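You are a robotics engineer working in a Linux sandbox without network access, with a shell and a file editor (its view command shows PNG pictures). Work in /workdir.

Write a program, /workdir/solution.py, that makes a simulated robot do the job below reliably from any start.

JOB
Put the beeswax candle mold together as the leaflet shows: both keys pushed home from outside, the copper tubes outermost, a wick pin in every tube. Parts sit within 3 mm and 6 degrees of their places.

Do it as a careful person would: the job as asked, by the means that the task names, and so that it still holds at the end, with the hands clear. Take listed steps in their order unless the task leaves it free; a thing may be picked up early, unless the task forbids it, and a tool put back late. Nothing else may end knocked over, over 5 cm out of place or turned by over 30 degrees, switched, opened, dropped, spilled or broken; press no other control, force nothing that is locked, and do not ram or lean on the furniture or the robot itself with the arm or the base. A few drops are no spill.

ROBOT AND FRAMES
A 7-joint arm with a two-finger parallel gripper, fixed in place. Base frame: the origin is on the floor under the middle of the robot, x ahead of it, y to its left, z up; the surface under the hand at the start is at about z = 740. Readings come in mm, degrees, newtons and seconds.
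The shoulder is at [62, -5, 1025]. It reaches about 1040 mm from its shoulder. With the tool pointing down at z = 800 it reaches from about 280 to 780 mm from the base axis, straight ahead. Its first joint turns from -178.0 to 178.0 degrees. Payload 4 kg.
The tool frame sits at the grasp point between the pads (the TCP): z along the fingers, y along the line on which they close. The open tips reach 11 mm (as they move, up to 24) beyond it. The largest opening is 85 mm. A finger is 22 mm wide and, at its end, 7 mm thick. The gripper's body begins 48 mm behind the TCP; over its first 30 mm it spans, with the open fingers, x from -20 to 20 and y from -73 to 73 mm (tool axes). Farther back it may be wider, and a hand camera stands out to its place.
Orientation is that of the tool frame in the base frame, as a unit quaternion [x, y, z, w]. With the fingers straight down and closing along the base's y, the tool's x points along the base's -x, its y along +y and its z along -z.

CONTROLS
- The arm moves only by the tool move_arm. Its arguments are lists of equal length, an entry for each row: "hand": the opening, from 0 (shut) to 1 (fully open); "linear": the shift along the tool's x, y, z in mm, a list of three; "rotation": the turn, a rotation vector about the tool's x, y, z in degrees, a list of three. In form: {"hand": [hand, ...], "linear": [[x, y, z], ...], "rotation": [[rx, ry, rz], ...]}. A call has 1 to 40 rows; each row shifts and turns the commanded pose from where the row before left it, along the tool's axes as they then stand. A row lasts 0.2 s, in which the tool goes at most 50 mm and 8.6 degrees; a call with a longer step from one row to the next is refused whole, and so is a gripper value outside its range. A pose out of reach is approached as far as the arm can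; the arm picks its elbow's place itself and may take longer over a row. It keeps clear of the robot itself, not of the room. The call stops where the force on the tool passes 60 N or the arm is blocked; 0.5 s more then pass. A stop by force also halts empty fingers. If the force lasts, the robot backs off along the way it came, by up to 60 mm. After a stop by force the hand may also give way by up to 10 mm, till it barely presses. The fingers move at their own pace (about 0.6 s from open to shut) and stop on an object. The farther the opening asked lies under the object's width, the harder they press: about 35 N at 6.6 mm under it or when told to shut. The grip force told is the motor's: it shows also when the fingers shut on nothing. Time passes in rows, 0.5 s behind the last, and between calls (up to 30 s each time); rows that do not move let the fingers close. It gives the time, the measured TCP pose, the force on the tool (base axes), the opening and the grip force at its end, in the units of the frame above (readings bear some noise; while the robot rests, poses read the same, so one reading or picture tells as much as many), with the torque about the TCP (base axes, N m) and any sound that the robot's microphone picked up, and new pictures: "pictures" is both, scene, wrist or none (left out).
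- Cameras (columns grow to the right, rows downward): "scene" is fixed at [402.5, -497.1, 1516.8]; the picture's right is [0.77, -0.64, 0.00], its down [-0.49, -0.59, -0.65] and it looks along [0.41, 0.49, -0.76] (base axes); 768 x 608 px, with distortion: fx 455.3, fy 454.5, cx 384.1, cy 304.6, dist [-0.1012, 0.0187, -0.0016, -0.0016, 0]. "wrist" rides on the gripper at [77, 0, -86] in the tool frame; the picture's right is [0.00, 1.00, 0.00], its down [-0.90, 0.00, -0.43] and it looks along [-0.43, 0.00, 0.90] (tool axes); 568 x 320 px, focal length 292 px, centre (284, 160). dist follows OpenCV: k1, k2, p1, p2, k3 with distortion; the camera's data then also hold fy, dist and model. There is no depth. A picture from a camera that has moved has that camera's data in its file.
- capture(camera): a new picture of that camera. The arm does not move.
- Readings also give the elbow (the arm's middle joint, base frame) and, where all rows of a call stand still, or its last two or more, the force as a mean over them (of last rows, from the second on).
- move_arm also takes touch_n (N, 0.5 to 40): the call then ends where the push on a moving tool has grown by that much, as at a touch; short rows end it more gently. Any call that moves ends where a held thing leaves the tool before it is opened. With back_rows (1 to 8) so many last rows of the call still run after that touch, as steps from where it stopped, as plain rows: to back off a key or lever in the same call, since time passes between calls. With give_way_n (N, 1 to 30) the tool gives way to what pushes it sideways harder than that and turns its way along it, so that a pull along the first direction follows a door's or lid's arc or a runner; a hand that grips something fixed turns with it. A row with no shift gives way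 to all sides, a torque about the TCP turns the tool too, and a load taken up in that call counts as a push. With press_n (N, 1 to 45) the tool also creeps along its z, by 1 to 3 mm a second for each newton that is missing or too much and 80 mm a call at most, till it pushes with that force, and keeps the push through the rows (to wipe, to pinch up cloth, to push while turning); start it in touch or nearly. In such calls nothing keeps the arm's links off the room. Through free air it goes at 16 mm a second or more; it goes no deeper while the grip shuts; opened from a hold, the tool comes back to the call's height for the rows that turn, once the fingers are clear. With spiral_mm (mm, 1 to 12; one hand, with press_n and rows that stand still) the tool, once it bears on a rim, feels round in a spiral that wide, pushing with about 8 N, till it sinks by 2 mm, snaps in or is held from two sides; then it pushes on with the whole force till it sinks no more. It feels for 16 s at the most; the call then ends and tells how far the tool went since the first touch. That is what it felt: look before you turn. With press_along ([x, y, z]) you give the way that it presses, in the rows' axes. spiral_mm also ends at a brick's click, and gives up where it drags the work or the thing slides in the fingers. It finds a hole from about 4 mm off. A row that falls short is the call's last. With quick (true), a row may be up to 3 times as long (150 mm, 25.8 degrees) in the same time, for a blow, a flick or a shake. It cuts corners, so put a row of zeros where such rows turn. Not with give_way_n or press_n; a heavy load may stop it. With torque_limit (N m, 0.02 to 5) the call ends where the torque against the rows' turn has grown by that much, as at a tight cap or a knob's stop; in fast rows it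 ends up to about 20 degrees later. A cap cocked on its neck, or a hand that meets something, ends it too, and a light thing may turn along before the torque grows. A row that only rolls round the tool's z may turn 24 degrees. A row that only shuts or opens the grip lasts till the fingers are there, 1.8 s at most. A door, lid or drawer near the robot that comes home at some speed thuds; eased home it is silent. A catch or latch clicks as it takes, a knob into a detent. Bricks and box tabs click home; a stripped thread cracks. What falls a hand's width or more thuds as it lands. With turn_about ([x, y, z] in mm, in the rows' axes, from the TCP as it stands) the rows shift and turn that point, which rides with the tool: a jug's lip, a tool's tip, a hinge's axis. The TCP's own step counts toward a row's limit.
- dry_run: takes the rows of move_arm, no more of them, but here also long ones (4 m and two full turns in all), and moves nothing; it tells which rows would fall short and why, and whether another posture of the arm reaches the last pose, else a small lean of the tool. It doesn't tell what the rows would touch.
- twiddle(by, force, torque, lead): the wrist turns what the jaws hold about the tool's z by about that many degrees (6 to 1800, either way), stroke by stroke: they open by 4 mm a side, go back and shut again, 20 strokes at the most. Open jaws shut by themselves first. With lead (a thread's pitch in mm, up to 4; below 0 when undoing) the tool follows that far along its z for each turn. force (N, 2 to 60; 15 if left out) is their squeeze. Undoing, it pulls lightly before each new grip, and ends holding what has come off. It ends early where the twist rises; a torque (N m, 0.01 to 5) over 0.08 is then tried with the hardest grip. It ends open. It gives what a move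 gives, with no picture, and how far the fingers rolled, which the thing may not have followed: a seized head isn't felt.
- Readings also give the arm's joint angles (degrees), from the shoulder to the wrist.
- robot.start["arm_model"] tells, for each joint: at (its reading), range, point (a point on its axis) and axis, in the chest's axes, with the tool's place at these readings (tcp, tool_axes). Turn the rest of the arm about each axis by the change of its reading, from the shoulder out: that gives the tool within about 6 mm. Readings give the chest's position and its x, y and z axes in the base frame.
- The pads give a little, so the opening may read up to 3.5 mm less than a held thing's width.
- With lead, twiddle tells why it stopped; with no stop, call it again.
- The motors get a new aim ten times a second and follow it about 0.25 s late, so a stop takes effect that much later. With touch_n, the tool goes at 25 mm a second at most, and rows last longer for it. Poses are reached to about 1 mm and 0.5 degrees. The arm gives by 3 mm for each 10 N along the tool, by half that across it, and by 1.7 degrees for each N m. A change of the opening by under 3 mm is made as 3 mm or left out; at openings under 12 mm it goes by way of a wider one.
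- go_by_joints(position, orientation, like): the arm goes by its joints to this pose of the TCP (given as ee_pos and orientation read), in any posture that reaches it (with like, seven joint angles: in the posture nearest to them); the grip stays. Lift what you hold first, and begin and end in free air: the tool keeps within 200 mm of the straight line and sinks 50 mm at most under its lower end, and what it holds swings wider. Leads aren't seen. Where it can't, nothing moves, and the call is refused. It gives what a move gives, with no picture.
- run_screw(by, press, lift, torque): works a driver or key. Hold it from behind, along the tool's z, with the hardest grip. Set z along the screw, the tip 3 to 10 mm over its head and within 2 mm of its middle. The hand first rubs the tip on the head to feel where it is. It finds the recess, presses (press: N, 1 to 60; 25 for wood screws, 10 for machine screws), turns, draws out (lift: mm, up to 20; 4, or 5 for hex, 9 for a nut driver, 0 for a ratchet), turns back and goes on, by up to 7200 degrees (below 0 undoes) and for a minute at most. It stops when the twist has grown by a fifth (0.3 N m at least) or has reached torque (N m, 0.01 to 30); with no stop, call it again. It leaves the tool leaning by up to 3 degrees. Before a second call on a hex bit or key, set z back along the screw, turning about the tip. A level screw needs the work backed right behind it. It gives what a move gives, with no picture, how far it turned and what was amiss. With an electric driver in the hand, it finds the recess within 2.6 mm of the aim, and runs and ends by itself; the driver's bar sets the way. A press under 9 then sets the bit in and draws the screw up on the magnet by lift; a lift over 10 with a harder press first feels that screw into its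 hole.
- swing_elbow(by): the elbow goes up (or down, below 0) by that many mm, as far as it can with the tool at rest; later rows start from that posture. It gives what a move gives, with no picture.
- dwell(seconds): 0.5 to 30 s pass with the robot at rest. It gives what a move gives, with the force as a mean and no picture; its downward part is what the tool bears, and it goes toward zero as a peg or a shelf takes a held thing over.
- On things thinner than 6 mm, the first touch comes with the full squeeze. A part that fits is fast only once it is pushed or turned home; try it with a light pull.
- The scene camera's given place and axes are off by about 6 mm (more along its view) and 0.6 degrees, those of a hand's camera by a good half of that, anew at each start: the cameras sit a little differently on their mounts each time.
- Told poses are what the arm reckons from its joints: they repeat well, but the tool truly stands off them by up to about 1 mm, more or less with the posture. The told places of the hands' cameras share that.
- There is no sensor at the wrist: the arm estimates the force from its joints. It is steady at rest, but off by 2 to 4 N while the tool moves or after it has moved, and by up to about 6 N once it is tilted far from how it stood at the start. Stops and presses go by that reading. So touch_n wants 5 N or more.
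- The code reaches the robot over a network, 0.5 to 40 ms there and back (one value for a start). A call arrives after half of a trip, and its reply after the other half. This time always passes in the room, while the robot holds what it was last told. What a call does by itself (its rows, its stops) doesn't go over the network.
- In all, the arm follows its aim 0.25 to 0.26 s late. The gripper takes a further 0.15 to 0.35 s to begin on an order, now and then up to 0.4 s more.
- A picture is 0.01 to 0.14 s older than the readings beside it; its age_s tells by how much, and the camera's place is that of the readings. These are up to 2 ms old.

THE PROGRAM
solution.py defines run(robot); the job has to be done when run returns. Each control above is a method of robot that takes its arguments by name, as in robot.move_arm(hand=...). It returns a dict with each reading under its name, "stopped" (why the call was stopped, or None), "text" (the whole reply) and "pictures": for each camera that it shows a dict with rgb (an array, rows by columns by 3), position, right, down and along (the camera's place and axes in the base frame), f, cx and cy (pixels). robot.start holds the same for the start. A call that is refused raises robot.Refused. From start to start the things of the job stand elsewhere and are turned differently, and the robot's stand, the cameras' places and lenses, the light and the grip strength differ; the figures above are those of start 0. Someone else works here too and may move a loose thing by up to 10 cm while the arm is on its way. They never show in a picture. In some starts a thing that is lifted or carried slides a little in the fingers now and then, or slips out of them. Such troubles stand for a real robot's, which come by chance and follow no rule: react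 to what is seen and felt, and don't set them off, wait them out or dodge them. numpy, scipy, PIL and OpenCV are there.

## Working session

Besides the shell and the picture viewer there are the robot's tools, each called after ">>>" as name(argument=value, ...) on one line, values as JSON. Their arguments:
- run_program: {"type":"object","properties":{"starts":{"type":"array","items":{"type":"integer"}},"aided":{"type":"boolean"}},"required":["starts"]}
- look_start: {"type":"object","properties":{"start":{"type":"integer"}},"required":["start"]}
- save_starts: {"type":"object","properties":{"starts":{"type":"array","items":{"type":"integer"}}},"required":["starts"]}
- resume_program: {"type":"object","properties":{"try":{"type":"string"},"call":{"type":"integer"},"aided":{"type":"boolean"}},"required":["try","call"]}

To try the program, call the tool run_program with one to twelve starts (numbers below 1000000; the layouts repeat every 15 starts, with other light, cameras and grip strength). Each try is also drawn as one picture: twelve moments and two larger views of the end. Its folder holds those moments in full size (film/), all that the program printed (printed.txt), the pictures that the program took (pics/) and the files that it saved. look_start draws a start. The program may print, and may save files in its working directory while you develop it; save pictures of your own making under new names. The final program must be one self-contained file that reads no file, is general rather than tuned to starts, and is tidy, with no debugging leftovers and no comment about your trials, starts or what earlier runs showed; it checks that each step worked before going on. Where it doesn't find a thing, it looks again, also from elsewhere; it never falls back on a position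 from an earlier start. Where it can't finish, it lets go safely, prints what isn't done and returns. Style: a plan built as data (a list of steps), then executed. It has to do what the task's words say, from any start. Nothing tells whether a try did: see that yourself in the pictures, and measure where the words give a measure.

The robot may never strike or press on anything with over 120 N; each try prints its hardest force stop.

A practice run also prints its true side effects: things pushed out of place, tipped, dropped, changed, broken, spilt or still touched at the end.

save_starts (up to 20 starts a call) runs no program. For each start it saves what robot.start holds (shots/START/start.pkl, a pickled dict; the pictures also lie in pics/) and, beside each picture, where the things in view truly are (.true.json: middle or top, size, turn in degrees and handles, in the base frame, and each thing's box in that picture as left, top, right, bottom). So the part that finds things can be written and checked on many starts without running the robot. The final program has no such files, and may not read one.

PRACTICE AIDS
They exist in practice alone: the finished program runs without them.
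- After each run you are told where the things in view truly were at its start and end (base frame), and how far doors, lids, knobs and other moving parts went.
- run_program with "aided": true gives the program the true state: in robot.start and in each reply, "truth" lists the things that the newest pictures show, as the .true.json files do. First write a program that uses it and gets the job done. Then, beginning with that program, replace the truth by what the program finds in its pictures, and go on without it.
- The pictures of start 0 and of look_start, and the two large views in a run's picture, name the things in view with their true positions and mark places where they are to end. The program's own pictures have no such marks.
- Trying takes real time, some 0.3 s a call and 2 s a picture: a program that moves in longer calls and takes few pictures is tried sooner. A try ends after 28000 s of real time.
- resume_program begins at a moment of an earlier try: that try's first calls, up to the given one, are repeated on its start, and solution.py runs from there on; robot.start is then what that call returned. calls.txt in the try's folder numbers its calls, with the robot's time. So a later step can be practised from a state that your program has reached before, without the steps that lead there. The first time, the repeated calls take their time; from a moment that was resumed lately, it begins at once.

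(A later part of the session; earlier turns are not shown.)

```bash
cd /workdir; cat src/40_arm.py src/50_plan.py src/60_sight.py
```

```text
# ---------------------------------------------------------------- the arm

DOWN = np.diag([1.0, -1.0, -1.0])
FULL_WIDTH = 85.0


def pointing(z, yaw):
    """Tool orientation with the fingers along z, leant there from straight down with the tool's x at this yaw."""
    return align(-Z, z) @ turn(Z, yaw) @ DOWN


class Kinematics:
    """Judges tool poses by the arm's posture with its elbow straight up."""

    def __init__(self, start):
        model = start["arm_model"]
        chest = pose(start["chest position"], np.array(start["chest axes"]).T)
        points = apply(chest, model["point"] + [model["tcp"]])
        self.shoulder = np.r_[points[0, :2], points[1, 2]]
        self.upper, self.fore, self.hand = np.linalg.norm(points[[3, 5, 7]] - points[[1, 3, 5]], axis=1)
        self.limits = np.array(model["range"])[[3, 5, 6], 1]

    def elbow(self, T):
        """The wrist's spare reach, and the upper arm and the forearm as vectors."""
        to_wrist = T[..., :3, 3] - self.hand * T[..., :3, 2] - self.shoulder
        far, out = np.linalg.norm(to_wrist, axis=-1, keepdims=True), unit(to_wrist)
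        spare = self.upper + self.fore - far[..., 0]
        far = np.clip(far, self.upper - self.fore + 1, self.upper + self.fore - 1)
        along = (far ** 2 + self.upper ** 2 - self.fore ** 2) / (2 * far)
        upper = along * out + np.sqrt(self.upper ** 2 - along ** 2) * unit(Z - out[..., 2:] * out)
        return spare, upper, far * out - upper

    def posture(self, T):
        """The wrist's spare reach, and the angles of the elbow, the wrist's bend and the wrist's roll."""
        spare, upper, forearm = self.elbow(T)
        hinge = np.cross(T[..., :3, 2], forearm)
        roll = heading([np.vecdot(hinge, T[..., :3, 1]), -np.vecdot(hinge, T[..., :3, 0])])
        return spare, angle(upper, forearm), angle(forearm, T[..., :3, 2]), roll

    def room(self, T):
        """How far the pose is from the nearest limit, counting a degree as a mm; below zero it is out of reach."""
        spare, elbow, bend, roll = self.posture(T)
        return np.min([spare - 8, bend - 14, self.limits[0] - 6 - elbow, self.limits[1] - 6 - bend,
                       self.limits[2] - 3 - np.abs(roll)], axis=0)

    def yaw(self, T):
        """The tool's yaw, counted so that it runs on smoothly over the wrist's whole roll."""
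        level = align(T[:3, 2], -Z) @ T[:3, 0]
        about = heading(T[:3, 3] - self.shoulder) + self.posture(T)[3]
        return about + wrap(heading(level) - about)

    def line(self, A, B, step=40.0):
        """Poses from just after A to B, a row apart, that never roll the wrist through its stop."""
        a, b = self.yaw(A), self.yaw(B)
        turning = abs(b - a) + angle(A[:3, 2], B[:3, 2])
        count = int(max(np.linalg.norm(B[:3, 3] - A[:3, 3]) / step, turning / 7.5)) + 1
        return [pose(A[:3, 3] + u * (B[:3, 3] - A[:3, 3]),
                     pointing((1 - u) * A[:3, 2] + u * B[:3, 2], a + u * (b - a)))
                for u in np.arange(1, count + 1) / count]


class Arm:
    """Moves the tool through poses given in the base frame."""

    def __init__(self, robot):
        self.robot = robot
        self.kinematics = Kinematics(robot.start)
        self.read(robot.start)
        self.aim = self.tool
        self.opening = min(self.width, FULL_WIDTH)

    def read(self, reply):
        self.reply = reply
        self.tool = pose(reply["ee_pos"], Rotation.from_quat(reply["orientation"]).as_matrix())
        self.width = reply["width"]
        self.force = np.array(reply["contact_force"])

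    def call(self, control, **arguments):
        try:
            self.read(getattr(self.robot, control)(**arguments))
        except self.robot.Refused as refusal:
            raise Trouble(f"{control} was refused: {refusal}") from refusal

    def follow(self, poses, settle=0, picture=False, **options):
        """One row for each pose, then some at rest. Returns why the arm stopped early, or None."""
        poses = list(poses)
        poses += [poses[-1] if poses else self.aim] * settle
        while poses:
            batch, poses = poses[:40], poses[40:]
            rows = [inv(a) @ b for a, b in zip([self.aim] + batch, batch)]
            self.call("move_arm", hand=[float(self.opening / FULL_WIDTH)] * len(rows),
                      linear=[r[:3, 3].tolist() for r in rows], rotation=[rotvec(r[:3, :3]).tolist() for r in rows],
                      pictures="wrist" if picture and not poses else "none", **options)
            error = difference(self.tool, batch[-1])
            if self.reply["stopped"] or np.linalg.norm(error[:3]) > 6:
                self.aim = self.tool
                return self.reply["stopped"] or "fell short"
            self.aim = nudged(batch[-1], error * (0.5 if settle else 0.0))
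        return None

    def move(self, *targets, step=40.0, **options):
        poses = []
        for a, b in zip((self.aim,) + targets, targets):
            poses += self.kinematics.line(a, b, step)
        return self.follow(poses, **options)

    def grip(self, opening):
        self.opening = float(np.clip(opening, 0, FULL_WIDTH))
        self.follow([self.aim])

    def raise_elbow(self):
        """Swings the elbow back up where it has drifted down to one side."""
        sag = (self.kinematics.shoulder + self.kinematics.elbow(self.tool)[1])[2] - self.reply["elbow"][2]
        if sag > 40:
            self.call("swing_elbow", by=float(sag))
            self.aim = self.tool

    def unwind(self, T):
        """Goes to a high, free pose by the joints, into the posture with the elbow up."""
        like = [float(heading(T[:3, 3])), 20.0, 0.0, 85.0, 0.0, 60.0, float(self.kinematics.posture(T)[3])]
        self.call("go_by_joints", position=T[:3, 3].tolist(), like=like,
                  orientation=Rotation.from_matrix(T[:3, :3]).as_quat().tolist())
        self.aim = self.tool


# ---------------------------------------------------------------- planning

FREE = 25.0


def clearance(shape, poses, bodies, table):
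    """For each pose, the shape's distance from the bodies and the table, up to FREE."""
    poses = np.float32(poses).reshape(-1, 4, 4)
    points = poses[:, :3, :3] @ shape.cloud.T + poses[:, :3, 3:]
    lows, highs = points.min(2), points.max(2)
    gaps = np.minimum(lows[:, 2] - table, FREE)
    for other, T in bodies:
        corners = apply(T, other.corners)
        low, high = corners.min(0) - FREE, corners.max(0) + FREE
        for k in np.flatnonzero(((lows < high) & (highs > low)).all(1)):
            near = points[k].T[((points[k].T > low) & (points[k].T < high)).all(1)]
            gaps[k] = other.distance(apply(inv(T), near)).min(initial=gaps[k])
    return gaps


class Planner:
    """Finds poses and ways for the hand among the things on the table."""

    def __init__(self, kinematics, things, table):
        self.kinematics, self.things, self.table = kinematics, things, table

    def bodies(self, *without):
        return [thing.body for thing in self.things if thing not in without]

    def gap(self, poses, width, bodies, load=None):
        """For each tool pose, the room round the hand and its load (a shape and its pose in the hand)."""
        gaps = [clearance(finger_shape(round(width)), poses, bodies, self.table),
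                clearance(WRIST, poses, bodies, self.table) - 5]
        if load:
            gaps.append(clearance(load[0], np.array(poses) @ load[1], bodies, self.table))
        return np.min(gaps, axis=0)

    def within_reach(self, T):
        """The pose, or else the nearest one in reach that lies level with it toward or away from the robot."""
        outward = unit((T[:3, 3] - self.kinematics.shoulder) * (1, 1, 0))
        tries = (shifted(T, outward * sign * by) for by in range(0, 200, 10) for sign in (-1, 1))
        return next((U for U in tries if self.kinematics.room(U) > 0), T)

    def route(self, A, B, width, bodies, load=None):
        """The waypoints of the lowest clear way from A to B."""
        def raised(T, height):
            return self.within_reach(shifted(T, (height - T[2, 3]) * Z)) if height > T[2, 3] + 1 else T

        middle = (A[:3, 3] + B[:3, 3]) / 2
        hub = pose(np.r_[500 * unit(middle[:2]), 1060], pointing(-Z, (self.kinematics.yaw(A) + self.kinematics.yaw(B)) / 2))
        heights = np.arange(min(A[2, 3], B[2, 3]), max(A[2, 3], B[2, 3], 1100) + 30, 30)
        ways = [[raised(A, h), raised(B, h), B] for h in heights]
        ways += [[raised(A, h), hub, raised(B, h), B] for h in heights[::2]]
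        needed = min(15, self.gap([A, B], width, bodies, load).min() - 1.5)
        best = (-np.inf, None)
        for way_points in ways:
            poses = [T for a, b in zip([A] + way_points, way_points) for T in self.kinematics.line(a, b, 16)]
            far = np.array([min(np.linalg.norm((T - end)[:3, 3]) for end in (A, B)) for T in poses])
            spare = min(self.kinematics.room(np.array(poses)).min() / 4 + 1.5,
                        (self.gap(poses, width, bodies, load) - np.minimum(needed + far / 4, 18)).min())
            if spare >= 0:
                return way_points
            best = max(best, (spare, way_points), key=lambda pair: pair[0])
        if best[0] < -10:
            raise Trouble("no clear way for the hand")
        return best[1]

    def free_spots(self, thing, table_top):
        """Points on the table that are well in reach and far from the other things and from the edge, best first."""
        points = grid((300, -500), (760, 700), 20).reshape(-1, 3) + self.table * Z
        taken = KDTree(np.vstack([apply(T, shape.cloud)[:, :2] for shape, T in self.bodies(thing)]))
        room = np.minimum(taken.query(points[:, :2])[0], -table_top.distance(points) - 25)
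        merit = np.minimum(room, thing.shape.radius + 50) - np.abs(np.linalg.norm(points[:, :2], axis=1) - 530) / 6
        spots = []
        for point in points[np.argsort(-merit)]:
            if len(spots) < 3 and all(np.linalg.norm(point - spot) > 90 for spot in spots):
                spots.append(point)
        return spots

    def viewpoint(self, points, distance, like, view, bodies, load=None, seen_from=(), side=None):
        """A tool pose near `like` whose camera shows the points well, and from elsewhere than those eyes did.
        `view` is any picture taken with the hand as it is now; `side` is a wished direction toward the camera."""
        centre, camera = points.mean(0), inv(view.tool) @ view.camera
        cover = view.cover([], load)
        sight = camera[:3, :3] @ unit([0, -0.14, 1])
        directions = [Z] + [turn(Z, a) @ turn(Y, lean) @ Z for lean in (18, 36) for a in range(0, 360, 45)]
        options = []
        for direction in directions:
            eye = centre + distance * direction
            open_to = np.ones(len(points), bool)
            for shape, T in bodies:
                if np.linalg.norm(np.cross(T[:3, 3] - centre, direction)) < shape.radius + np.ptp(points, axis=0).max():
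                    for solid in shape.solids:
                        open_to &= ~solid.hides(apply(inv(T), points), apply(inv(T), eye))
            cost = sum(max(0, 40 - angle(direction, other - centre)) / 40 for other in seen_from)
            cost += 0 if side is None else angle(direction, side) / 25
            for yaw in heading(like[:3, 0]) + np.arange(0, 360, 30):
                R = pointing(-Z, yaw)
                R = align(R @ sight, -direction) @ R
                T = pose(eye - R @ camera[:3, 3], R)
                if angle(R[:, 2], -Z) < 52 and self.kinematics.room(T) > 10:
                    shown = (view.seen(apply(view.tool @ inv(T), points), cover)[0] & open_to).mean()
                    turning = abs(self.kinematics.yaw(T) - self.kinematics.yaw(like)) + angle(R[:, 2], like[:3, 2])
                    options.append((cost - 3 * shown + turning / 250, T))
        for _, T in sorted(options, key=lambda option: option[0]):
            if self.gap([T], view.width, bodies, load)[0] > 17:
                return T
        if distance > 450:
            raise Trouble("no place to look from")
        return self.viewpoint(points, distance + 50, like, view, bodies, load, seen_from, side)


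# ---------------------------------------------------------------- looking

SURVEY = [(470, 540, 22), (470, 290, 22), (470, 40, 22), (470, -230, 22),
          (580, -330, 40), (580, -60, 40), (580, 200, 40), (560, 450, 40)]  # x, y and outward lean of the tool


class Bench:
    """The robot at its table: what it knows of the things there, and how it moves and looks among them."""

    def __init__(self, robot):
        self.arm = Arm(robot)
        self.things, self.mount = [], [np.eye(4)]
        self.planner = Planner(self.arm.kinematics, self.things, TABLE)
        self.bodies = self.planner.bodies
        self.held = self.hold = self.view = self.table_top = None

    def one(self, kind):
        return next((thing for thing in self.things if thing.kind == kind), None)

    def homes(self, kind):
        """The places that the rack or the tray has for parts of a kind."""
        carrier, poses, height = HOMES.get(kind, (None, [], 0))
        return [Place(self.one(carrier), local, height * Z, height / 4) for local in poses if self.one(carrier)]

    @property
    def load(self):
        return self.held and (self.held.shape, self.hold)

    def picture(self):
        reply = self.arm.reply
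        if "wrist" not in (reply.get("pictures") or {}):
            self.arm.follow([], settle=1, picture=True)
        self.view = View(self.arm.reply["pictures"]["wrist"], self.arm.tool, self.arm.width, self.mount)
        return self.view

    def go(self, T):
        """Takes the hand to a pose by a clear way and returns the picture from there."""
        self.arm.raise_elbow()
        way_points = self.planner.route(self.arm.aim, T, self.arm.width, self.bodies(self.held), self.load)
        stop = self.arm.move(*way_points, step=30 if self.held else 40, settle=2, picture=True)
        if stop:
            raise Trouble(f"the arm stopped on its way: {stop}")
        return self.picture()

    def look(self, points, distance, without=(), like=None, seen_from=(), side=None):
        return self.go(self.planner.viewpoint(
            points, distance, self.arm.aim if like is None else like, self.view, self.bodies(self.held, *without),
            self.load, [view.camera[:3, 3] for view in seen_from], side))

    def look_round(self, thing, distance, sides):
        """Pictures of a level thing and the ground round it, from the sides at these angles to its x axis."""
        points = apply(thing.pose, thing.shape.skin[0][:60] * (1.3, 1.3, 1))
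        return [self.look(points, distance, self.things, side=thing.pose[:3, :3] @ turn(Z, a) @ turn(Y, 30) @ Z)
                for a in sides]

    def overview(self):
        """Pictures of the whole table from high above."""
        poses = [pose((x, y, 1080), pointing(turn(Z, y / 20) @ turn(Y, -lean) @ -Z, y / 20)) for x, y, lean in SURVEY]
        self.arm.move(pose(np.r_[self.arm.aim[:2, 3], max(1080, self.arm.aim[2, 3])], self.arm.aim[:3, :3]))
        self.arm.unwind(poses[0])
        views = []
        for T in poses:
            self.arm.move(T, settle=2, picture=True)
            views.append(self.picture())
        return views

    def looks(self, views, *without):
        """The views with their covers, for a study of the things that are left out of these."""
        bodies, load = self.bodies(self.held, *without), None if self.held in without else self.load
        return [(view, view.cover(bodies, load)) for view in views]

    def find(self, kind, views, area, floors, count, without=(), hints=(), anywhere=False):
        """Searches the pictures for things of a kind: anywhere, or only where no other part shows."""
        others = [thing for thing in self.things if thing is not self.held and thing not in without]
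        scenery = [thing.body for thing in others if thing.kind in SCENERY]
        parts = [thing.body for thing in others if kind in STANCES and thing.kind not in CARRIERS and not anywhere]
        looks = [(view, cover * view.clear_of(scenery, 8) * view.clear_of(parts, 2))
                 for view, cover in self.looks(views, *without)]
        return search(kind, looks, [thing.body for thing in others], area, floors, count, hints)

    def take_stock(self, kinds, views):
        """Lists the things of these kinds afresh, as far as they are not part of the mold."""
        known = list(self.things)
        self.things[:] = self.mold
        for kind in kinds:
            missing = INVENTORY[kind] - sum(thing.kind == kind for thing in self.things)
            hints = [thing.pose for thing in known if thing.kind == kind] + [home.pose for home in self.homes(kind)]
            if missing:
                found = self.find(kind, views, self.table_top, [TABLE + 4 * (kind in STANCES)], missing, hints=hints)
                self.things += [Thing(kind, T) for _, T in found]

    def survey(self):
        """Looks the whole table over."""
        views = self.overview()
        self.table_top = table_top([(view, view.cover([])) for view in views], TABLE)
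        self.take_stock(("base", "leaflet"), views)
        if not self.one("base"):
            raise Trouble("the base is not to be seen")
        self.planner.table = TABLE + TALLEST
        try:
            views += self.look_round(self.one("base"), 300, (0, 90, 180, 270))
            self.fit_mold(views, 2 * (12, 10, 8, 8, 6, 6, 4, 4, 3, 3, 2, 2, 1.5, 1.5), self.mount)
            self.take_stock(LARGE, views)
            for thing in filter(None, map(self.one, CARRIERS)):
                views += self.look_round(thing, 350, (0, 90, 180, 270))
        finally:
            self.planner.table = TABLE
        self.take_stock(INVENTORY, views)

    @property
    def mold(self):
        return [thing for thing in self.things if thing.kind == "base" or thing.place is not None]

    def move_mold(self, T):
        for thing in self.mold:
            thing.pose = flat(*T[:2, 3], TABLE + 12, heading(T[:3, 0])) @ (np.eye(4) if thing.place is None else thing.place)

    def fit_mold(self, views, reaches=(8, 6, 4, 3, 2, 1.5, 1.5), mount=None, belief=LEVEL):
        """Corrects the mold's place from its wooden parts and tells how well the pictures bear it out."""
        base = self.one("base")
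        self.move_mold(base.pose)
        frame = [thing for thing in self.mold if thing.kind in ("base", "end", "top")]
        members = [(thing.shape, inv(base.pose) @ thing.pose, self.looks(views, thing)) for thing in frame]
        T = fit(base.pose, members, belief, reaches, mount)
        self.move_mold(T)
        return max(quality(shape, T @ place, looks) for shape, place, looks in members)
```

```bash
cd /workdir; cat src/55_grasp.py; sed -n '/wick pin 1/,$p' runs/016_start59/log.txt | grep -v '  study' | cut -c1-170 | head -150
```

```text
# ---------------------------------------------------------------- grasps

@dataclass(eq=False)
class Pinch:
    """Where the pads can close on a part: about a point, along an axis, with the tips so far beyond it."""
    centre: tuple
    axis: np.ndarray
    width: float
    depths: tuple
    cost: float = 0.0


TUBE_PINCHES = [Pinch((0, 0, 47), Y, 28.4, (5, 8, 2, -1)), Pinch((0, 0, 24), Y, 21.5, (5, 2), 1.0),
                Pinch((0, 0, 0), Y, 20.4, (5, 2), 1.0), Pinch((0, 0, -26), Y, 19.2, (4, 1), 1.2)]
PINCHES = {
    "strip": [Pinch((x, 0, 4), Y, 30, (4, 7, 2), abs(x) / 50) for x in (0, -16, 16, -32, 32, -64, 64)],
    "end": [Pinch((0, 0, 48), X, 14, (14, 6)), Pinch((0, 0, 48), Y, 36, (14, 6, 2, -1), 0.3),
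            Pinch((0, 0, 0), Y, 56, (4,), 1.0)],
    "top": [Pinch((x, 0, 0), Y, 56, (8, 5, 2, -1), abs(x) / 25) for x in (0, -20, 20, -40, 40, -80, 80, -120, 120)]
    + [Pinch((x, 0, 0), turn(X, a) @ Y, 57.7, (5, 3), 3 + abs(x) / 25) for x in (0, -40, 40, -80, 80) for a in (-14, 14)],
    "key": [Pinch((16.5, 0, 0), Y, 18, (7, 4, 1)), Pinch((20, 0, 0), Y, 18, (7, 4, 1), 0.5),
            Pinch((14, 0, 0), Z, 19.6, (6, 3), 0.5), Pinch((0, 0, -4.5), X, 48, (4, 0), 1.0)],
    "pewter": TUBE_PINCHES, "copper": TUBE_PINCHES,
    "pin": [Pinch((0, 0, 45), turn(Z, a) @ Y, 14.8, (9, 5, 2), abs(a) / 200) for a in (0, -22.5, 22.5, 45)],
}
MARGINS = (10.0, 6.0, 3.5)
APPROACH = 45.0
STEEPEST = 80.0


@lru_cache(maxsize=None)
def holds(kind, grain):
    """All ways in which the hand fits round a part: the cost, the pinch, and the tool's pose in the part's frame."""
    found, body = [], [(SHAPES[kind], np.eye(4))]
    for pinch in PINCHES[kind]:
        first = -Z if pinch.axis @ Z == 0 else X
        for y, pitch, (rank, depth) in itertools.product((pinch.axis, -pinch.axis), range(0, 360, grain), enumerate(pinch.depths)):
            z = turn(y, pitch) @ first
            tool = pose(pinch.centre - z * (tip_reach(pinch.width) - depth), np.column_stack([np.cross(y, z), y, z]))
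            if min(clearance(shape, tool, body, -FAR)[0] for shape in (finger_shape(round(pinch.width + 4)), WRIST)) > 1:
                end_on = kind in ROUND and angle(tool[:3, :3] @ (-77, 0, 103), -Z) < 25
                found.append((pinch.cost + 0.25 * rank + 0.8 * end_on, pinch, tool))
    return found


def equivalents(kind, T, grain):
    """The turns of a part at T about its own origin that change nothing."""
    if kind not in ("pewter", "copper"):
        return SYMMETRY.get(kind, [np.eye(4)])
    level = heading(T[2, :2]) if T[2, 2] < 0.99 else 0.0
    return [spin(Z, level + a) for a in range(0, 360, grain)]


def backward(tool):
    """The way in which the hand comes and goes: as nearly upward as the pads allow."""
    return unit(Z - tool[2, 1] * tool[:3, 1])


@dataclass(eq=False)
class Place:
    """Where a part is to go: its pose on a carrier (or on the table), the start of its last straight way there
    in its own axes, and by how much it may be let go early on that way."""
    carrier: Thing
    local: np.ndarray
    entry: np.ndarray
    early: float = 0.0

    @property
    def pose(self):
        return self.carrier.pose @ self.local if self.carrier else self.local

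    @property
    def way(self):
        return self.pose[:3, :3] @ self.entry


@dataclass(eq=False)
class Dock:
    """The hand at one end of a move: the part's equivalent turn there, the opening, and how early it lets go."""
    cost: float
    twist: np.ndarray
    opening: float
    early: float


@dataclass(eq=False)
class Grasp:
    cost: float
    pinch: Pinch
    hold: np.ndarray
    take: Dock
    place: Place


def resting(T):
    """The place from which a part that lies at T is lifted."""
    return Place(None, T, 60 * T[2, :3])


class Berth:
    """Judges the ways in which the hand can be at a place with a part, among the other things: in steps of
    `grain` degrees, and keeping `least` mm clear."""

    def __init__(self, planner, thing, place, grain=15, least=1.2):
        self.planner, self.kind, self.place, self.grain, self.least = planner, thing.kind, place, grain, least
        self.bodies = planner.bodies(thing)
        self.twists = np.array(equivalents(thing.kind, place.pose, grain))
        self.options, self.docks = {}, {}

    def ranked(self, tool):
        """The part's equivalent turns that put the tool in reach and not too aslant, cheapest first."""
        key, kinematics = tool.tobytes(), self.planner.kinematics
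        if key not in self.options:
            poses = self.place.pose @ self.twists @ tool
            cost = (np.degrees(np.arccos(np.clip(-poses[:, 2, 2], -1, 1))) / 30) ** 2 + (poses[:, 2, 1] / 0.3) ** 2
            room = kinematics.room(poses)
            cost += np.maximum(0, 30 - room) / 40 + np.abs(kinematics.posture(poses)[3]) / 400
            good = (room > 0) & (-poses[:, 2, 2] > np.cos(np.radians(STEEPEST)))
            self.options[key] = [(cost[i], self.twists[i]) for i in np.argsort(cost) if good[i]]
        return self.options[key]

    def dock(self, tool, width):
        """The cheapest of those turns that leaves room for the hand, both holding and open, or None."""
        key, gap, way = tool.tobytes(), self.planner.gap, self.place.way
        if key in self.docks:
            return self.docks[key]
        best = None
        for (cost, twist), short in itertools.product(self.ranked(tool), sorted({0, self.place.early / 2, self.place.early})):
            cost += 0.06 * short
            if best and cost >= best.cost:
                continue
            T = shifted(self.place.pose @ twist @ tool, unit(way) * short)
            holding = [shifted(T, way * share) for share in (0.3, 0.6, 1)]
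            leaving = [shifted(T, backward(T) * by) for by in (0, 10, 25, APPROACH)]
            shut = gap([T], width, self.bodies)[0]
            if shut < self.least or self.planner.kinematics.room(np.array([holding[-1], leaving[-1]])).min() < 0:
                continue
            shut = min(shut, gap(holding, width, self.bodies).min())
            for rank, margin in enumerate(MARGINS):
                opening = min(width + 2 * margin, FULL_WIDTH)
                spare = min(shut, gap(leaving, opening, self.bodies).min())
                total = cost + 0.25 * rank + 0.12 * max(0, 4 - spare)
                if spare >= self.least and (not best or total < best.cost):
                    best = Dock(total, twist, opening, short)
                if spare >= min(shut, 4):
                    break
        self.docks[key] = best
        return best


def best_grasp(source, goal=None):
    """The best way to take a part from one berth and to set it down in another, or None."""
    ends, best = [source, goal] if goal else [source], None
    options = [(cost + sum(end.ranked(tool)[0][0] for end in ends), cost, pinch, tool)
               for cost, pinch, tool in holds(source.kind, source.grain) if all(end.ranked(tool) for end in ends)]
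    for bound, cost, pinch, tool in sorted(options, key=lambda option: option[0]):
        if best and bound >= best.cost:
            break
        if all(end.dock(tool, pinch.width) for end in ends):
            docks = [end.dock(tool, pinch.width) for end in ends]
            cost += sum(dock.cost for dock in docks)
            if not best or cost < best.cost:
                best = Grasp(cost, pinch, inv(tool), docks[0], goal and goal.place)
    return best


def pusher(planner, thing, way, distance):
    """A tool pose with the shut fingers just behind a part, from which they can push it that far, or None."""
    middle, others = thing.pose[:3, 3], planner.bodies(thing)
    behind = middle + way * (((apply(thing.pose, thing.shape.corners) - middle) @ way).min() - 22)
    directions = [-Z] + [turn(Z, heading(way) + a) @ turn(Y, lean) @ -Z for lean in (10, 20, 35) for a in range(0, 360, 45)]
    best, floor = (-np.inf, None), max(TABLE, thing.shape.lowest(thing.pose))
    for z, yaw, height in itertools.product(directions, range(0, 360, 90), (3, 6, 9)):
        tool = pose(behind - tip_reach(0) * z, pointing(z, heading(way) + yaw))
        tool = shifted(tool, (floor + height - finger_shape(0).lowest(tool)) * Z)
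        path = np.array([shifted(tool, by * way + rise * Z) for by in np.linspace(0, distance + 10, 8) for rise in (0, APPROACH)])
        cost = height / 6 + angle(z, -Z) / 30
        if 5 - cost > best[0] and planner.kinematics.room(path).min() > 0 and planner.gap([tool], 0, planner.bodies())[0] > 1:
            gap = planner.gap(path, 0, others).min()
            if gap > 1 and min(gap, 5) - cost > best[0]:
                best = min(gap, 5) - cost, tool
    return best[1]


def best_push(planner, thing, table_top):
    """The shortest push that brings a part to where it can be grasped: the tool's pose and the shift, or None."""
    T = thing.pose @ equivalents(thing.kind, thing.pose, 15)[0]
    ways = [unit(sign * axis * (1, 1, 0)) for axis in T[:3, :3].T for sign in (1, -1) if abs(axis[2]) < 0.5]
    inside = max(table_top.distance(T[:3, 3]) + 10, -60)
    for distance, way in itertools.product((40, 70, 100, 140), ways):
        path = [shifted(T, by * way + 2 * Z) for by in range(10, distance + 1, 5)]
        if clearance(thing.shape, path, planner.bodies(thing), -FAR).min() > -2 and table_top.distance(path[-1][:3, 3]) < inside:
            graspable = best_grasp(Berth(planner, thing, resting(shifted(T, distance * way)), least=2))
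            tool = pusher(planner, thing, way, distance) if graspable else None
            if tool is not None:
                return tool, distance * way
    return None
[264   879 1300] ===== wick pin 1
[266   885 1308] locate pin [575.4 -75.6 804.7] up [  1.  -5. 100.] moved 2.5 q 0.47
[266   885 1308] pick pin cost 0.1 at (0, 0, 45) w14.8 tilt 3 open 35 room 43 to base [644.1 179.6 834.5]
[271   895 1324]   hold [17, 23, 17, 22, 16] [-0.4  0.4  0.5] [-0.2 -1.4  0. ] w 14.8
[271   895 1324] put cost 0.0 tilt 1 open 35 early 0 room 42 on base
[272   899 1333]   hold [27, 27, 21, 21, 14] [ 0.  -0.1 -0. ] [ 0.   0.2 -0. ] w 14.8
[272   899 1333]   mold 0.52 [-0.3 -0.3  0. ] [ 0.   0.  -0.1]
[273   904 1341]   insert short 0.4 F [ 0.5 -1.1  3. ] [ 0.9 -0.1 -0.4] [-0.1  0.2 -0. ]
[277   911 1351]   mold 0.73 [ 0.2 -0.1  0. ] [0. 0. 0.]
[277   911 1351] SEATED pin 0.5 [0.2 1.  0.1] 0.8 -0.4
[277   911 1351] ===== wick pin 2
[279   917 1359] locate pin [ 574.9 -146.3  803.7] up [  2.  -3. 100.] moved 1.5 q 0.52
[279   917 1359] pick pin cost 0.1 at (0, 0, 45) w14.8 tilt 2 open 35 room 45 to base [613.2 171.7 834.5]
[284   928 1373]   hold [23, 20, 15, 3, 8] [-0.3  0.1 -0.1] [-0.1  0.3  0. ] w 14.8
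[284   928 1373] put cost 0.0 tilt 0 open 35 early 0 room 44 on base
[285   932 1380]   hold [25, 25, 19, 13, 12] [ 0.3 -0.1 -0.2] [0.  0.4 0. ] w 14.8
[285   932 1380]   mold 0.6 [-0.1 -0.1  0. ] [ 0.  0. -0.]
[286   937 1389]   insert short 0.4 F [-0.9 -0.9  2.7] [ 0.5  0.2 -0.5] [-0.1 -0.   0.1]
[290   944 1401]   mold 0.68 [-0.1  0.2  0. ] [0.  0.  0.1]
[290   944 1401] SEATED pin 0.6 [-0.4  0.1 -0.3] 0.8 -0.3
[290   944 1401] ===== wick pin 3
[292   951 1410] locate pin [ 574.9 -216.6  803.3] up [  2.  -2. 100.] moved 1.0 q 0.56
[292   951 1410] pick pin cost 0.1 at (0, 0, 45) w14.8 tilt 2 open 35 room 48 to base [582.4 163.5 834.5]
[298   964 1424]   hold [20, 22, 21, 24, 25] [-9.  -0.  -0.9] [  0.  -10.9   0. ] w 14.8
[298   964 1424] put cost 0.3 tilt 11 open 35 early 0 room 30 on base
[299   969 1431]   hold [45, 44, 35, 35, 25] [ 0.2 -0.1  0. ] [0.1 0.2 0. ] w 14.8
[299   969 1432]   mold 0.63 [ 0.2 -0.2  0. ] [ 0.   0.  -0.1]
[300   971 1437]    reply stopped in row 5: the force on the tool changed by as much as was asked; the commanded pose now lies on the row's line, as far along as the tool
[300   971 1437]   insert short 85.4 F [ 0.8 -1.  -0.2] [ 15.3   0.1 -84. ] [ 0.2  0.  -0.2]
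[301   972 1440]   hold [41, 41, 27, 41, 34] [ 0.1 -0.1  0. ] [0.1 0.2 0. ] w 14.8
[301   972 1440]   mold 0.61 [ 0.  -0.1  0. ] [ 0.  0. -0.]
[302   974 1446]    reply stopped in row 7: the force on the tool changed by as much as was asked; the commanded pose now lies on the row's line, as far along as the tool
[302   974 1446]   insert short 72.4 F [ 0.6 -0.5  1.4] [ 13.5   0.1 -71.2] [-0.2 -0.2  0.4]
[303   976 1451]   hold [49, 48, 38, 48, 34] [-0.3 -0.1 -0. ] [ 0. -0. -0.] w 14.8
[303   976 1451]   mold 0.69 [0.1 0.2 0. ] [ 0.  0. -0.]
[304   978 1456]    reply stopped in row 7: the force on the tool changed by as much as was asked; the commanded pose now lies on the row's line, as far along as the tool
[304   978 1456]   insert short 72.4 F [ 1.5 -0.4 -0.3] [ 12.3   0.8 -71.4] [-0.2  0.5 -0.2]
[305   980 1460]   hold [48, 47, 29, 47, 20] [ 0.2 -0.2  0. ] [0.1 0.2 0. ] w 14.8
[305   980 1460]   mold 0.62 [-0.2 -0.1  0. ] [ 0.  0. -0.]
[306   982 1466]    reply stopped in row 7: the force on the tool changed by as much as was asked; the commanded pose now lies on the row's line, as far along as the tool
[306   982 1466]   insert short 72.4 F [-0.3 -0.6  0.8] [ 14.9  -0.2 -70.9] [ 0.2 -0.2 -0.2]
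[307   983 1470]   hold [46, 37, 37, 31, 31] [-0.2  0.1 -0. ] [ 0. -0. -0.] w 14.8
[307   983 1470]   mold 0.69 [0.1 0.1 0. ] [ 0.  0. -0.]
[308   985 1477]    reply stopped in row 7: the force on the tool changed by as much as was asked; the commanded pose now lies on the row's line, as far along as the tool
[308   985 1477]   insert short 72.1 F [ 1.2 -1.   1.2] [ 12.7   2.  -71. ] [ 0.  -0.   0.3]
[309   987 1480]   hold [55, 54, 35, 39, 31] [0.1 0.  0. ] [0.  0.1 0. ] w 14.8
[309   987 1481]   mold 0.69 [-0.  -0.1  0. ] [0. 0. 0.]
[310   989 1485]    reply stopped in row 7: the force on the tool changed by as much as was asked; the commanded pose now lies on the row's line, as far along as the tool
[310   989 1485]   insert short 72.2 F [ 0.9 -1.6 -0.2] [ 13.2  -0.4 -71. ] [-0.4  0.3 -0.2]
[311   991 1488] PRINT wick pin 3: the pin does not go in
[312   992 1490] put cost 0.3 tilt 10 open 35 early 0 room 32 on base
[313   994 1492]   hold [52, 52, 30, 52, 36] [-0.1 -0.1  0. ] [0.1 0.2 0. ] w 14.8
[313   994 1492]   mold 0.64 [-0. -0.  0.] [0. 0. 0.]
[314   996 1497]    reply stopped in row 8: the force on the tool changed by as much as was asked; the commanded pose now lies on the row's line, as far along as the tool
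[314   996 1497]   insert short 72.3 F [ 1.8 -1.2  0.5] [ 13.1   0.6 -71.1] [0.3 0.3 0.4]
[315   997 1501]   hold [48, 47, 30, 28, 47] [0.1 0.1 0. ] [-0.   0.1 -0. ] w 14.8
[315   997 1501]   mold 0.65 [-0.1 -0.   0. ] [ 0.  0. -0.]
[316  1000 1506]    reply stopped in row 7: the force on the tool changed by as much as was asked; the commanded pose now lies on the row's line, as far along as the tool
[316  1000 1506]   insert short 72.0 F [-0.5 -1.2  2.2] [ 12.2   0.3 -70.9] [-0.1 -0.  -0.2]
[317  1001 1510]   hold [47, 47, 18, 27, 13] [ 0.2 -0.2  0. ] [ 0.   0.4 -0. ] w 14.8
[317  1001 1510]   mold 0.66 [-0. -0.  0.] [ 0.  0. -0.]
[318  1003 1514]    reply stopped in row 7: the force on the tool changed by as much as was asked; the commanded pose now lies on the row's line, as far along as the tool
[318  1003 1514]   insert short 72.0 F [ 1.2 -1.6  1. ] [ 11.3   0.7 -71.1] [0.  0.3 0.2]
[319  1005 1518]   hold [45, 40, 37, 40, 20] [-0.6 -0.1 -0.1] [ 0.1 -0.  -0. ] w 14.8
[319  1005 1518]   mold 0.65 [ 0.2 -0.   0. ] [0. 0. 0.]
[320  1006 1521]    reply stopped in row 5: the force on the tool changed by as much as was asked; the commanded pose now lies on the row's line, as far along as the tool
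[320  1006 1521]   insert short 84.7 F [ 0.1 -1.3 -1.9] [ 14.    1.7 -83.6] [ 0.1 -0.2  0.4]
[321  1008 1523]   hold [46, 49, 34, 28, 37] [0.4 0.2 0.2] [-0.1  0.4 -0. ] w 14.8
[321  1008 1524]   mold 0.66 [0.  0.1 0. ] [ 0.  0. -0.]
[322  1010 1529]    reply stopped in row 7: the force on the tool changed by as much as was asked; the commanded pose now lies on the row's line, as far along as the tool
[322  1010 1529]   insert short 71.7 F [ 0.4 -0.9  1.5] [ 12.6   1.8 -70.6] [-0.3 -0.1 -0.3]
[323  1011 1532]   hold [46, 42, 42, 30, 35] [-0.2 -0.  -0. ] [ 0. -0. -0.] w 14.8
[323  1011 1532]   mold 0.58 [-0. -0.  0.] [0. 0. 0.]
[324  1014 1538]    reply stopped in row 8: the force on the tool changed by as much as was asked; the commanded pose now lies on the row's line, as far along as the tool
[324  1014 1538]   insert short 71.7 F [ 1.5 -1.1  0.7] [ 11.9  -0.5 -70.7] [ 0.1  0.3 -0.2]
[325  1015 1542] PRINT wick pin 3: the pin does not go in
[326  1016 1545] SET ASIDE
[326  1016 1545] put cost 0.2 tilt 9 open 35 early 0 room 31 on rack
[327  1020 1553]   hold [36, 37, 37, 24, 41] [-1.3  0.1 -0.1] [-0.  -1.8 -0. ] w 14.8
[328  1022 1556]   hold [44, 43, 43, 27, 27] [ 0.1 -0.   0. ] [ 0.  0. -0.] w 14.8
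[329  1024 1559]    reply stopped in row 6: the force on the tool changed by as much as was asked; the commanded pose now lies on the row's line, as far along as the tool
[329  1024 1559]   insert short 47.8 F [ 0.3 -0.6  0.9] [  9.4   0.7 -46.9] [0.2 0.2 0.2]
[330  1025 1561]   hold [40, 37, 37, 23, 27] [0.  0.1 0. ] [ 0.  0. -0.] w 14.8
[331  1027 1565]    reply stopped in row 5: the force on the tool changed by as much as was asked; the commanded pose now lies on the row's line, as far along as the tool
[331  1027 1565]   insert short 47.9 F [0.8 0.3 1.2] [  8.9   0.3 -47. ] [-0.2  0.1  0.1]
[332  1028 1568]   hold [37, 30, 30, 24, 36] [-0.1  0.1 -0. ] [-0.1  0.1 -0. ] w 14.8
[333  1030 1571]    reply stopped in row 4: the force on the tool changed by as much as was asked; the commanded pose now lies on the row's line, as far along as the tool
[333  1030 1571]   insert short 48.3 F [-0.7 -0.6  0.1] [ 10.8   0.2 -47.1] [ 0.1 -0.2  0.1]
[334  1031 1574]   hold [38, 31, 26, 31, 37] [0.2 0.  0. ] [-0. -0. -0.] w 14.8
[335  1033 1578]    reply stopped in row 5: the force on the tool changed by as much as was asked; the commanded pose now lies on the row's line, as far along as the tool
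[335  1033 1578]   insert short 47.8 F [ 0.2 -0.9  0.5] [  7.5   0.1 -47.2] [0.1 0.6 0.2]
[336  1034 1581]   hold [40, 26, 26, 42, 25] [-0.9  0.  -0.4] [-0. -1. -0.] w 14.8
[337  1036 1584]    reply stopped in row 5: the force on the tool changed by as much as was asked; the commanded pose now lies on the row's line, as far along as the tool
[337  1036 1584]   insert short 48.3 F [ 0.9 -0.8  0.5] [ 10.4  -0.2 -47.1] [ 0.1 -0.6 -0.4]
[338  1037 1587]   hold [32, 31, 20, 15, 34] [ 6.3 -0.4  1.2] [0.2 7.6 0. ] w 14.8
[339  1039 1590]   hold [31, 30, 28, 27, 30] [0.5 0.1 0.1] [-0.  0.  0.] w 14.8
[340  1041 1593]    reply stopped in row 5: the force on the tool changed by as much as was asked; the commanded pose now lies on the row's line, as far along as the tool
[340  1041 1593]   insert short 48.4 F [-0.1  0.3 -0.2] [  4.    1.2 -48.2] [-0.   0.3  0.2]
[350  1077 1647] locate pin [608.  235.7 756.8] up [-98.  -6. -18.] moved 209.5 q 0.49
[350  1077 1652] PRINT wick pin 3: the pin cannot be grasped where it is
[350  1077 1652] ===== wick pin 4
[352  1089 1666] locate pin [637.9 -75.2 804.7] up [  4.  -5. 100.] moved 4.2 q 0.47
[352  1089 1666] pick pin cost 0.1 at (0, 0, 45) w14.8 tilt 4 open 35 room 43 to base [551.1 155.3 834.5]
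[358  1101 1679]   hold [22, 21, 21, 20, 22] [-0.   0.3  0. ] [-0.3 -0.2 -0. ] w 14.8
[358  1101 1679] put cost 0.0 tilt 0 open 35 early 0 room 45 on base
[359  1106 1686]   hold [30, 28, 30, 28, 9] [0.3 0.  0. ] [-0.1  0.1  0. ] w 14.8
[359  1106 1686]   mold 0.57 [-0.   0.1  0. ] [0. 0. 0.]
[360  1110 1696]   insert short 1.0 F [-0.4 -1.6  2.8] [ 0.7  0.2 -1. ] [-0.1 -0.  -0.1]
[364  1117 1708]   mold 0.7 [ 0.8 -0.2  0. ] [0. 0. 0.]
[364  1117 1708] NOT SEATED pin 0.47 [-2.7 -0.4 -0.1] 5.0 2.7
[367  1125 1720] locate pin [545.3 156.7 834.2] up [13. -2. 99.] moved 6.3 q 0.53
[367  1125 1720] pick pin cost 0.4 at (0, 0, 45) w14.8 tilt 8 open 35 room 40 to base [550.3 155.1 834.5]
[372  1137 1740]   hold [22, 20, 25, 19, 13] [-7.  -0.2 -1.7] [ 0.1 -7.4  0. ] w 14.8
[372  1137 1740] put cost 0.1 tilt 7 open 35 early 0 room 33 on base
[373  1139 1744]   hold [42, 42, 42, 14, 29] [-0.4  0.1 -0. ] [-0.1 -0.4 -0. ] w 14.8
[373  1139 1744]   mold 0.58 [-0.2  0.1  0. ] [ 0.  0. -0.]
[374  1142 1760]    reply stopped in row 14: the force on the tool changed by as much as was asked; the commanded pose now lies on the row's line, as far along as the too
[374  1142 1760]   insert short 33.5 F [ 1.2 -0.3 -0.2] [  5.7   0.3 -33. ] [-0.2  0.1  0.1]
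[375  1145 1765]   hold [29, 27, 18, 18, 30] [17.6  0.  -0.6] [-0.  22.2 -0. ] w 14.8
[375  1145 1765]   mold 0.36 [-0.3  0.   0. ] [ 0.  0. -0.]
[376  1147 1770]   hold [25, 25, 3, 1, 13] [ 0.4  0.1 -0. ] [-0.1  0.2  0. ] w 14.8
[376  1147 1770]   mold 0.41 [-0.  -0.1  0. ] [ 0.  0. -0.]
[377  1152 1780]   insert short -0.0 F [ 1.5 -0.7 -0.1] [-0.2 -0.3  0.1] [-0.2 -0.  -0.2]
[381  1158 1790]   mold 0.71 [-0.1 -0.2  0. ] [0.  0.  0.1]
[381  1158 1790] SEATED pin 0.59 [-0.8  1.   0.9] 1.4 -6.8
[381  1158 1790] ===== wick pin 5
[383  1165 1798] locate pin [ 637.7 -148.8  807.3] up [11.  6. 99.] moved 10.6 q 0.44
[383  1165 1798] pick pin cost 0.1 at (0, 0, 45) w14.8 tilt 7 open 35 room 35 to base [520.  147.2 834.5]
[388  1174 1811]   hold [19, 17, 16, 17, 19] [-3.6 -0.1 -0.2] [ 0.  -4.3  0. ] w 15.1
[388  1174 1811] put cost 0.1 tilt 4 open 35 early 0 room 35 on base
[389  1178 1819]   hold [28, 27, 20, 28, 24] [-4.5  0.   2.4] [-0. -5.  0.] w 15.1
[389  1178 1819]   mold 0.3 [0.  0.4 0. ] [ 0.  0. -0.]
[390  1180 1823]   hold [39, 41, 41, 28, 10] [-0.5  0.3 -0.2] [-0.1 -0.6  0. ] w 15.1
[390  1180 1823]   mold 0.35 [0. 0. 0.] [ 0.   0.  -0.1]
[391  1184 1844]    reply stopped in row 13: the force on the tool changed by as much as was asked; the commanded pose now lies on the row's line, as far along as the too
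[391  1184 1844]   insert short 38.9 F [ 0.2 -0.3  1.5] [  7.7   0.2 -38.1] [ 0.   0.2 -0. ]
[392  1186 1860]   hold [37, 40, 37, 32, 40] [ 1.6  0.3 -0.1] [-0.   2.1  0. ] w 14.8
[392  1186 1860]   mold 0.46 [ 0.  -0.2  0. ] [ 0.  0. -0.]
[393  1187 1871]   hold [41, 42, 42, 26, 24] [0.2 0.1 0.2] [ 0.  -0.4  0. ] w 14.8
[393  1187 1871]   mold 0.56 [0.  0.1 0. ] [ 0.  0. -0.]
[394  1191 1887]    reply stopped in row 13: the force on the tool changed by as much as was asked; the commanded pose now lies on the row's line, as far along as the too
[394  1191 1887]   insert short 37.3 F [1.4 0.5 0.3] [  6.9   0.  -36.7] [-0.   0.4  0.1]
[395  1193 1899]   hold [39, 40, 22, 40, 28] [ 0.2  0.1 -0. ] [0.  0.4 0. ] w 14.8
[395  1193 1899]   mold 0.35 [ 0.  -0.1  0. ] [0. 0. 0.]
[396  1196 1918]    reply stopped in row 13: the force on the tool changed by as much as was asked; the commanded pose now lies on the row's line, as far along as the too
[396  1196 1918]   insert short 41.1 F [ 2.  -0.9  0.6] [  4.2  -0.  -40.9] [ 0.1 -0.3  0. ]
[397  1198 1931]   hold [44, 44, 40, 44, 32] [-0.  0.  0.] [-0.  -0.2  0. ] w 14.8
[397  1198 1931]   mold 0.38 [-0.  0.  0.] [ 0.  0. -0.]
[398  1201 1943]    reply stopped in row 8: the force on the tool changed by as much as was asked; the commanded pose now lies on the row's line, as far along as the tool
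[398  1201 1943]   insert short 67.2 F [-0.6 -1.1  0.3] [ 10.6  -0.5 -66.3] [ 0.  -0.   0.1]
```

```bash
cd /workdir; ls runs/016_start59 | head -20; ls runs/016_start59/pics | wc -l; python dev/mont.py v/a.png 3 1 crop=380,160,760,640 runs/016_start59/o271_hold.jpg runs/016_start59/o272_hold.jpg runs/016_start59/o298_hold.jpg runs/016_start59/o299_hold.jpg runs/016_start59/o358_hold.jpg runs/016_start59/o359_hold.jpg; cat dev/lib.py dev/mont.py
```

```text
calls.txt
film
film.png
log.txt
o029_hold.jpg
o031_hold.jpg
o043_hold.jpg
o044_hold.jpg
o056_hold.jpg
o057_hold.jpg
o058_hold.jpg
o070_hold.jpg
o073_hold.jpg
o086_hold.jpg
o087_hold.jpg
o106_hold.jpg
o107_hold.jpg
o125_hold.jpg
o126_hold.jpg
o138_hold.jpg
726
import glob,pickle,sys,time,os
from PIL import Image
for _f in sorted(glob.glob('/workdir/src/*.py')): exec(compile(open(_f).read(),_f,'exec'))
np.set_printoptions(precision=2,suppress=True,linewidth=170)
def sv(s): return pickle.load(open(sorted(glob.glob(f'/workdir/runs/*_start{s}/survey.pkl'))[-1],'rb'))
def mkview(r,mount,cam='wrist'):
    return View(r['pictures'][cam],pose(r['ee_pos'],Rotation.from_quat(r['orientation']).as_matrix()),r['width'],mount)
def save(ims,f='/workdir/v/a.png',cols=2):
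    h=max(i.shape[0] for i in ims);w=max(i.shape[1] for i in ims); M=np.zeros((h*((len(ims)+cols-1)//cols),w*cols,3),np.uint8)
    for k,i in enumerate(ims): M[k//cols*h:k//cols*h+i.shape[0],k%cols*w:k%cols*w+i.shape[1]]=i
    Image.fromarray(M).save(f)
def overlay(v,bodies,scale=2,crop=None,fingers=False,free=False):
    im=cv2.resize(v.rgb,None,fx=scale,fy=scale,interpolation=cv2.INTER_CUBIC)
    for k,(sh,T) in enumerate(bodies):
        cov=np.full(v.rgb.shape[:2],FAR) if free else v.cover([b for j,b in enumerate(bodies) if j!=k])
        for u in (v.edges(sh,T,cov)[1]+.5)*scale-.5:
            if np.abs(u).max()<5000: cv2.circle(im,(int(round(u[0])),int(round(u[1]))),1 if scale>1.6 else 0,(0,255,255),-1)
    if fingers:
        m=cv2.resize((v.render([(finger_shape(round(v.width)),v.tool)])<FAR).astype(np.uint8),None,fx=scale,fy=scale)
        im[cv2.morphologyEx(m,cv2.MORPH_GRADIENT,np.ones((2,2)))>0]=(255,0,255)
    if crop is not None: im=im[int(crop[1]*scale):int(crop[3]*scale),int(crop[0]*scale):int(crop[2]*scale)]
    return im
GOOD=[15,16,19,20,21,22,23,24,25,26,27,28,29]
KIND={'mold base':'base','sealing strip':'strip','mold end':'end','mold top':'top','locking key':'key','pewter tube':'pewter','copper tube':'copper','wick pin':'pin'}
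def truths(replies):
    out=[]
    for r in replies:
        for t in r.get('truth') or []:
            if t['name'] in KIND and not any(o['name']==t['name'] and np.linalg.norm(np.subtract(o['centre'],t['centre']))<8 for o in out): out.append(t)
    return out
def true_bodies(tr):
    """rough poses from truth lists: [(kind,T,exact)]"""
    out=[]
    for t in tr:
        k=KIND[t['name']]; T=flat(*t['centre'],t['yaw']); out.append((k,T,t['tilt']))
    e=[T for k,T,_ in out if k=='end']
    if len(e)==2:
        yaw=heading(e[0][:3,0])+90; c=(e[0][:3,3]+e[1][:3,3])/2-turn(Z,yaw)@[45,-72,0]; out.append(('tray',flat(c[0],c[1],740,yaw),0))
    p=np.array([T[:3,3] for k,T,_ in out if k=='pin'])
    if len(p)>=4:
        p=p[np.argsort(p[:,0])]; near=p[:3]; near=near[np.argsort(near[:,1])]; yaw=heading(near[2]-near[0])-90
        c=near.mean(0)-turn(Z,yaw)@[40,0,0]; out.append(('rack',flat(c[0],c[1],740,yaw),0))
    return out
class Fake:
    def __init__(s,d): s.start=d[0]
def state(f):
    B=Job(Fake(sv(39))); m,th,area=pickle.load(open(f,'rb')); B.mount[0]=m[0]; B.things[:]=[Thing(*t) for t in th]; B.table_top=Solid(area); return B
import sys,pickle,numpy as np
from PIL import Image, ImageDraw
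def load(f):
    return Image.fromarray(pickle.load(open(f,'rb'))['pic']['rgb']) if f.endswith('pkl') else Image.open(f).convert('RGB')
out,cols,scale=sys.argv[1],int(sys.argv[2]),float(sys.argv[3])
fs=sys.argv[4:]; crop=None
if fs[0].startswith('crop='): crop=[int(v) for v in fs[0][5:].split(',')]; fs=fs[1:]
ims=[load(f) for f in fs]
if crop: ims=[i.crop(crop) for i in ims]
w,h=int(max(i.width for i in ims)*scale),int(max(i.height for i in ims)*scale)
M=Image.new('RGB',(w*cols,h*((len(ims)+cols-1)//cols)))
for k,i in enumerate(ims):
    j=i.resize((int(i.width*scale),int(i.height*scale)),Image.LANCZOS); ImageDraw.Draw(j).text((3,3),fs[k].split('/')[-1],fill=(255,255,0))
    M.paste(j,((k%cols)*w,(k//cols)*h))
M.save(out)
```

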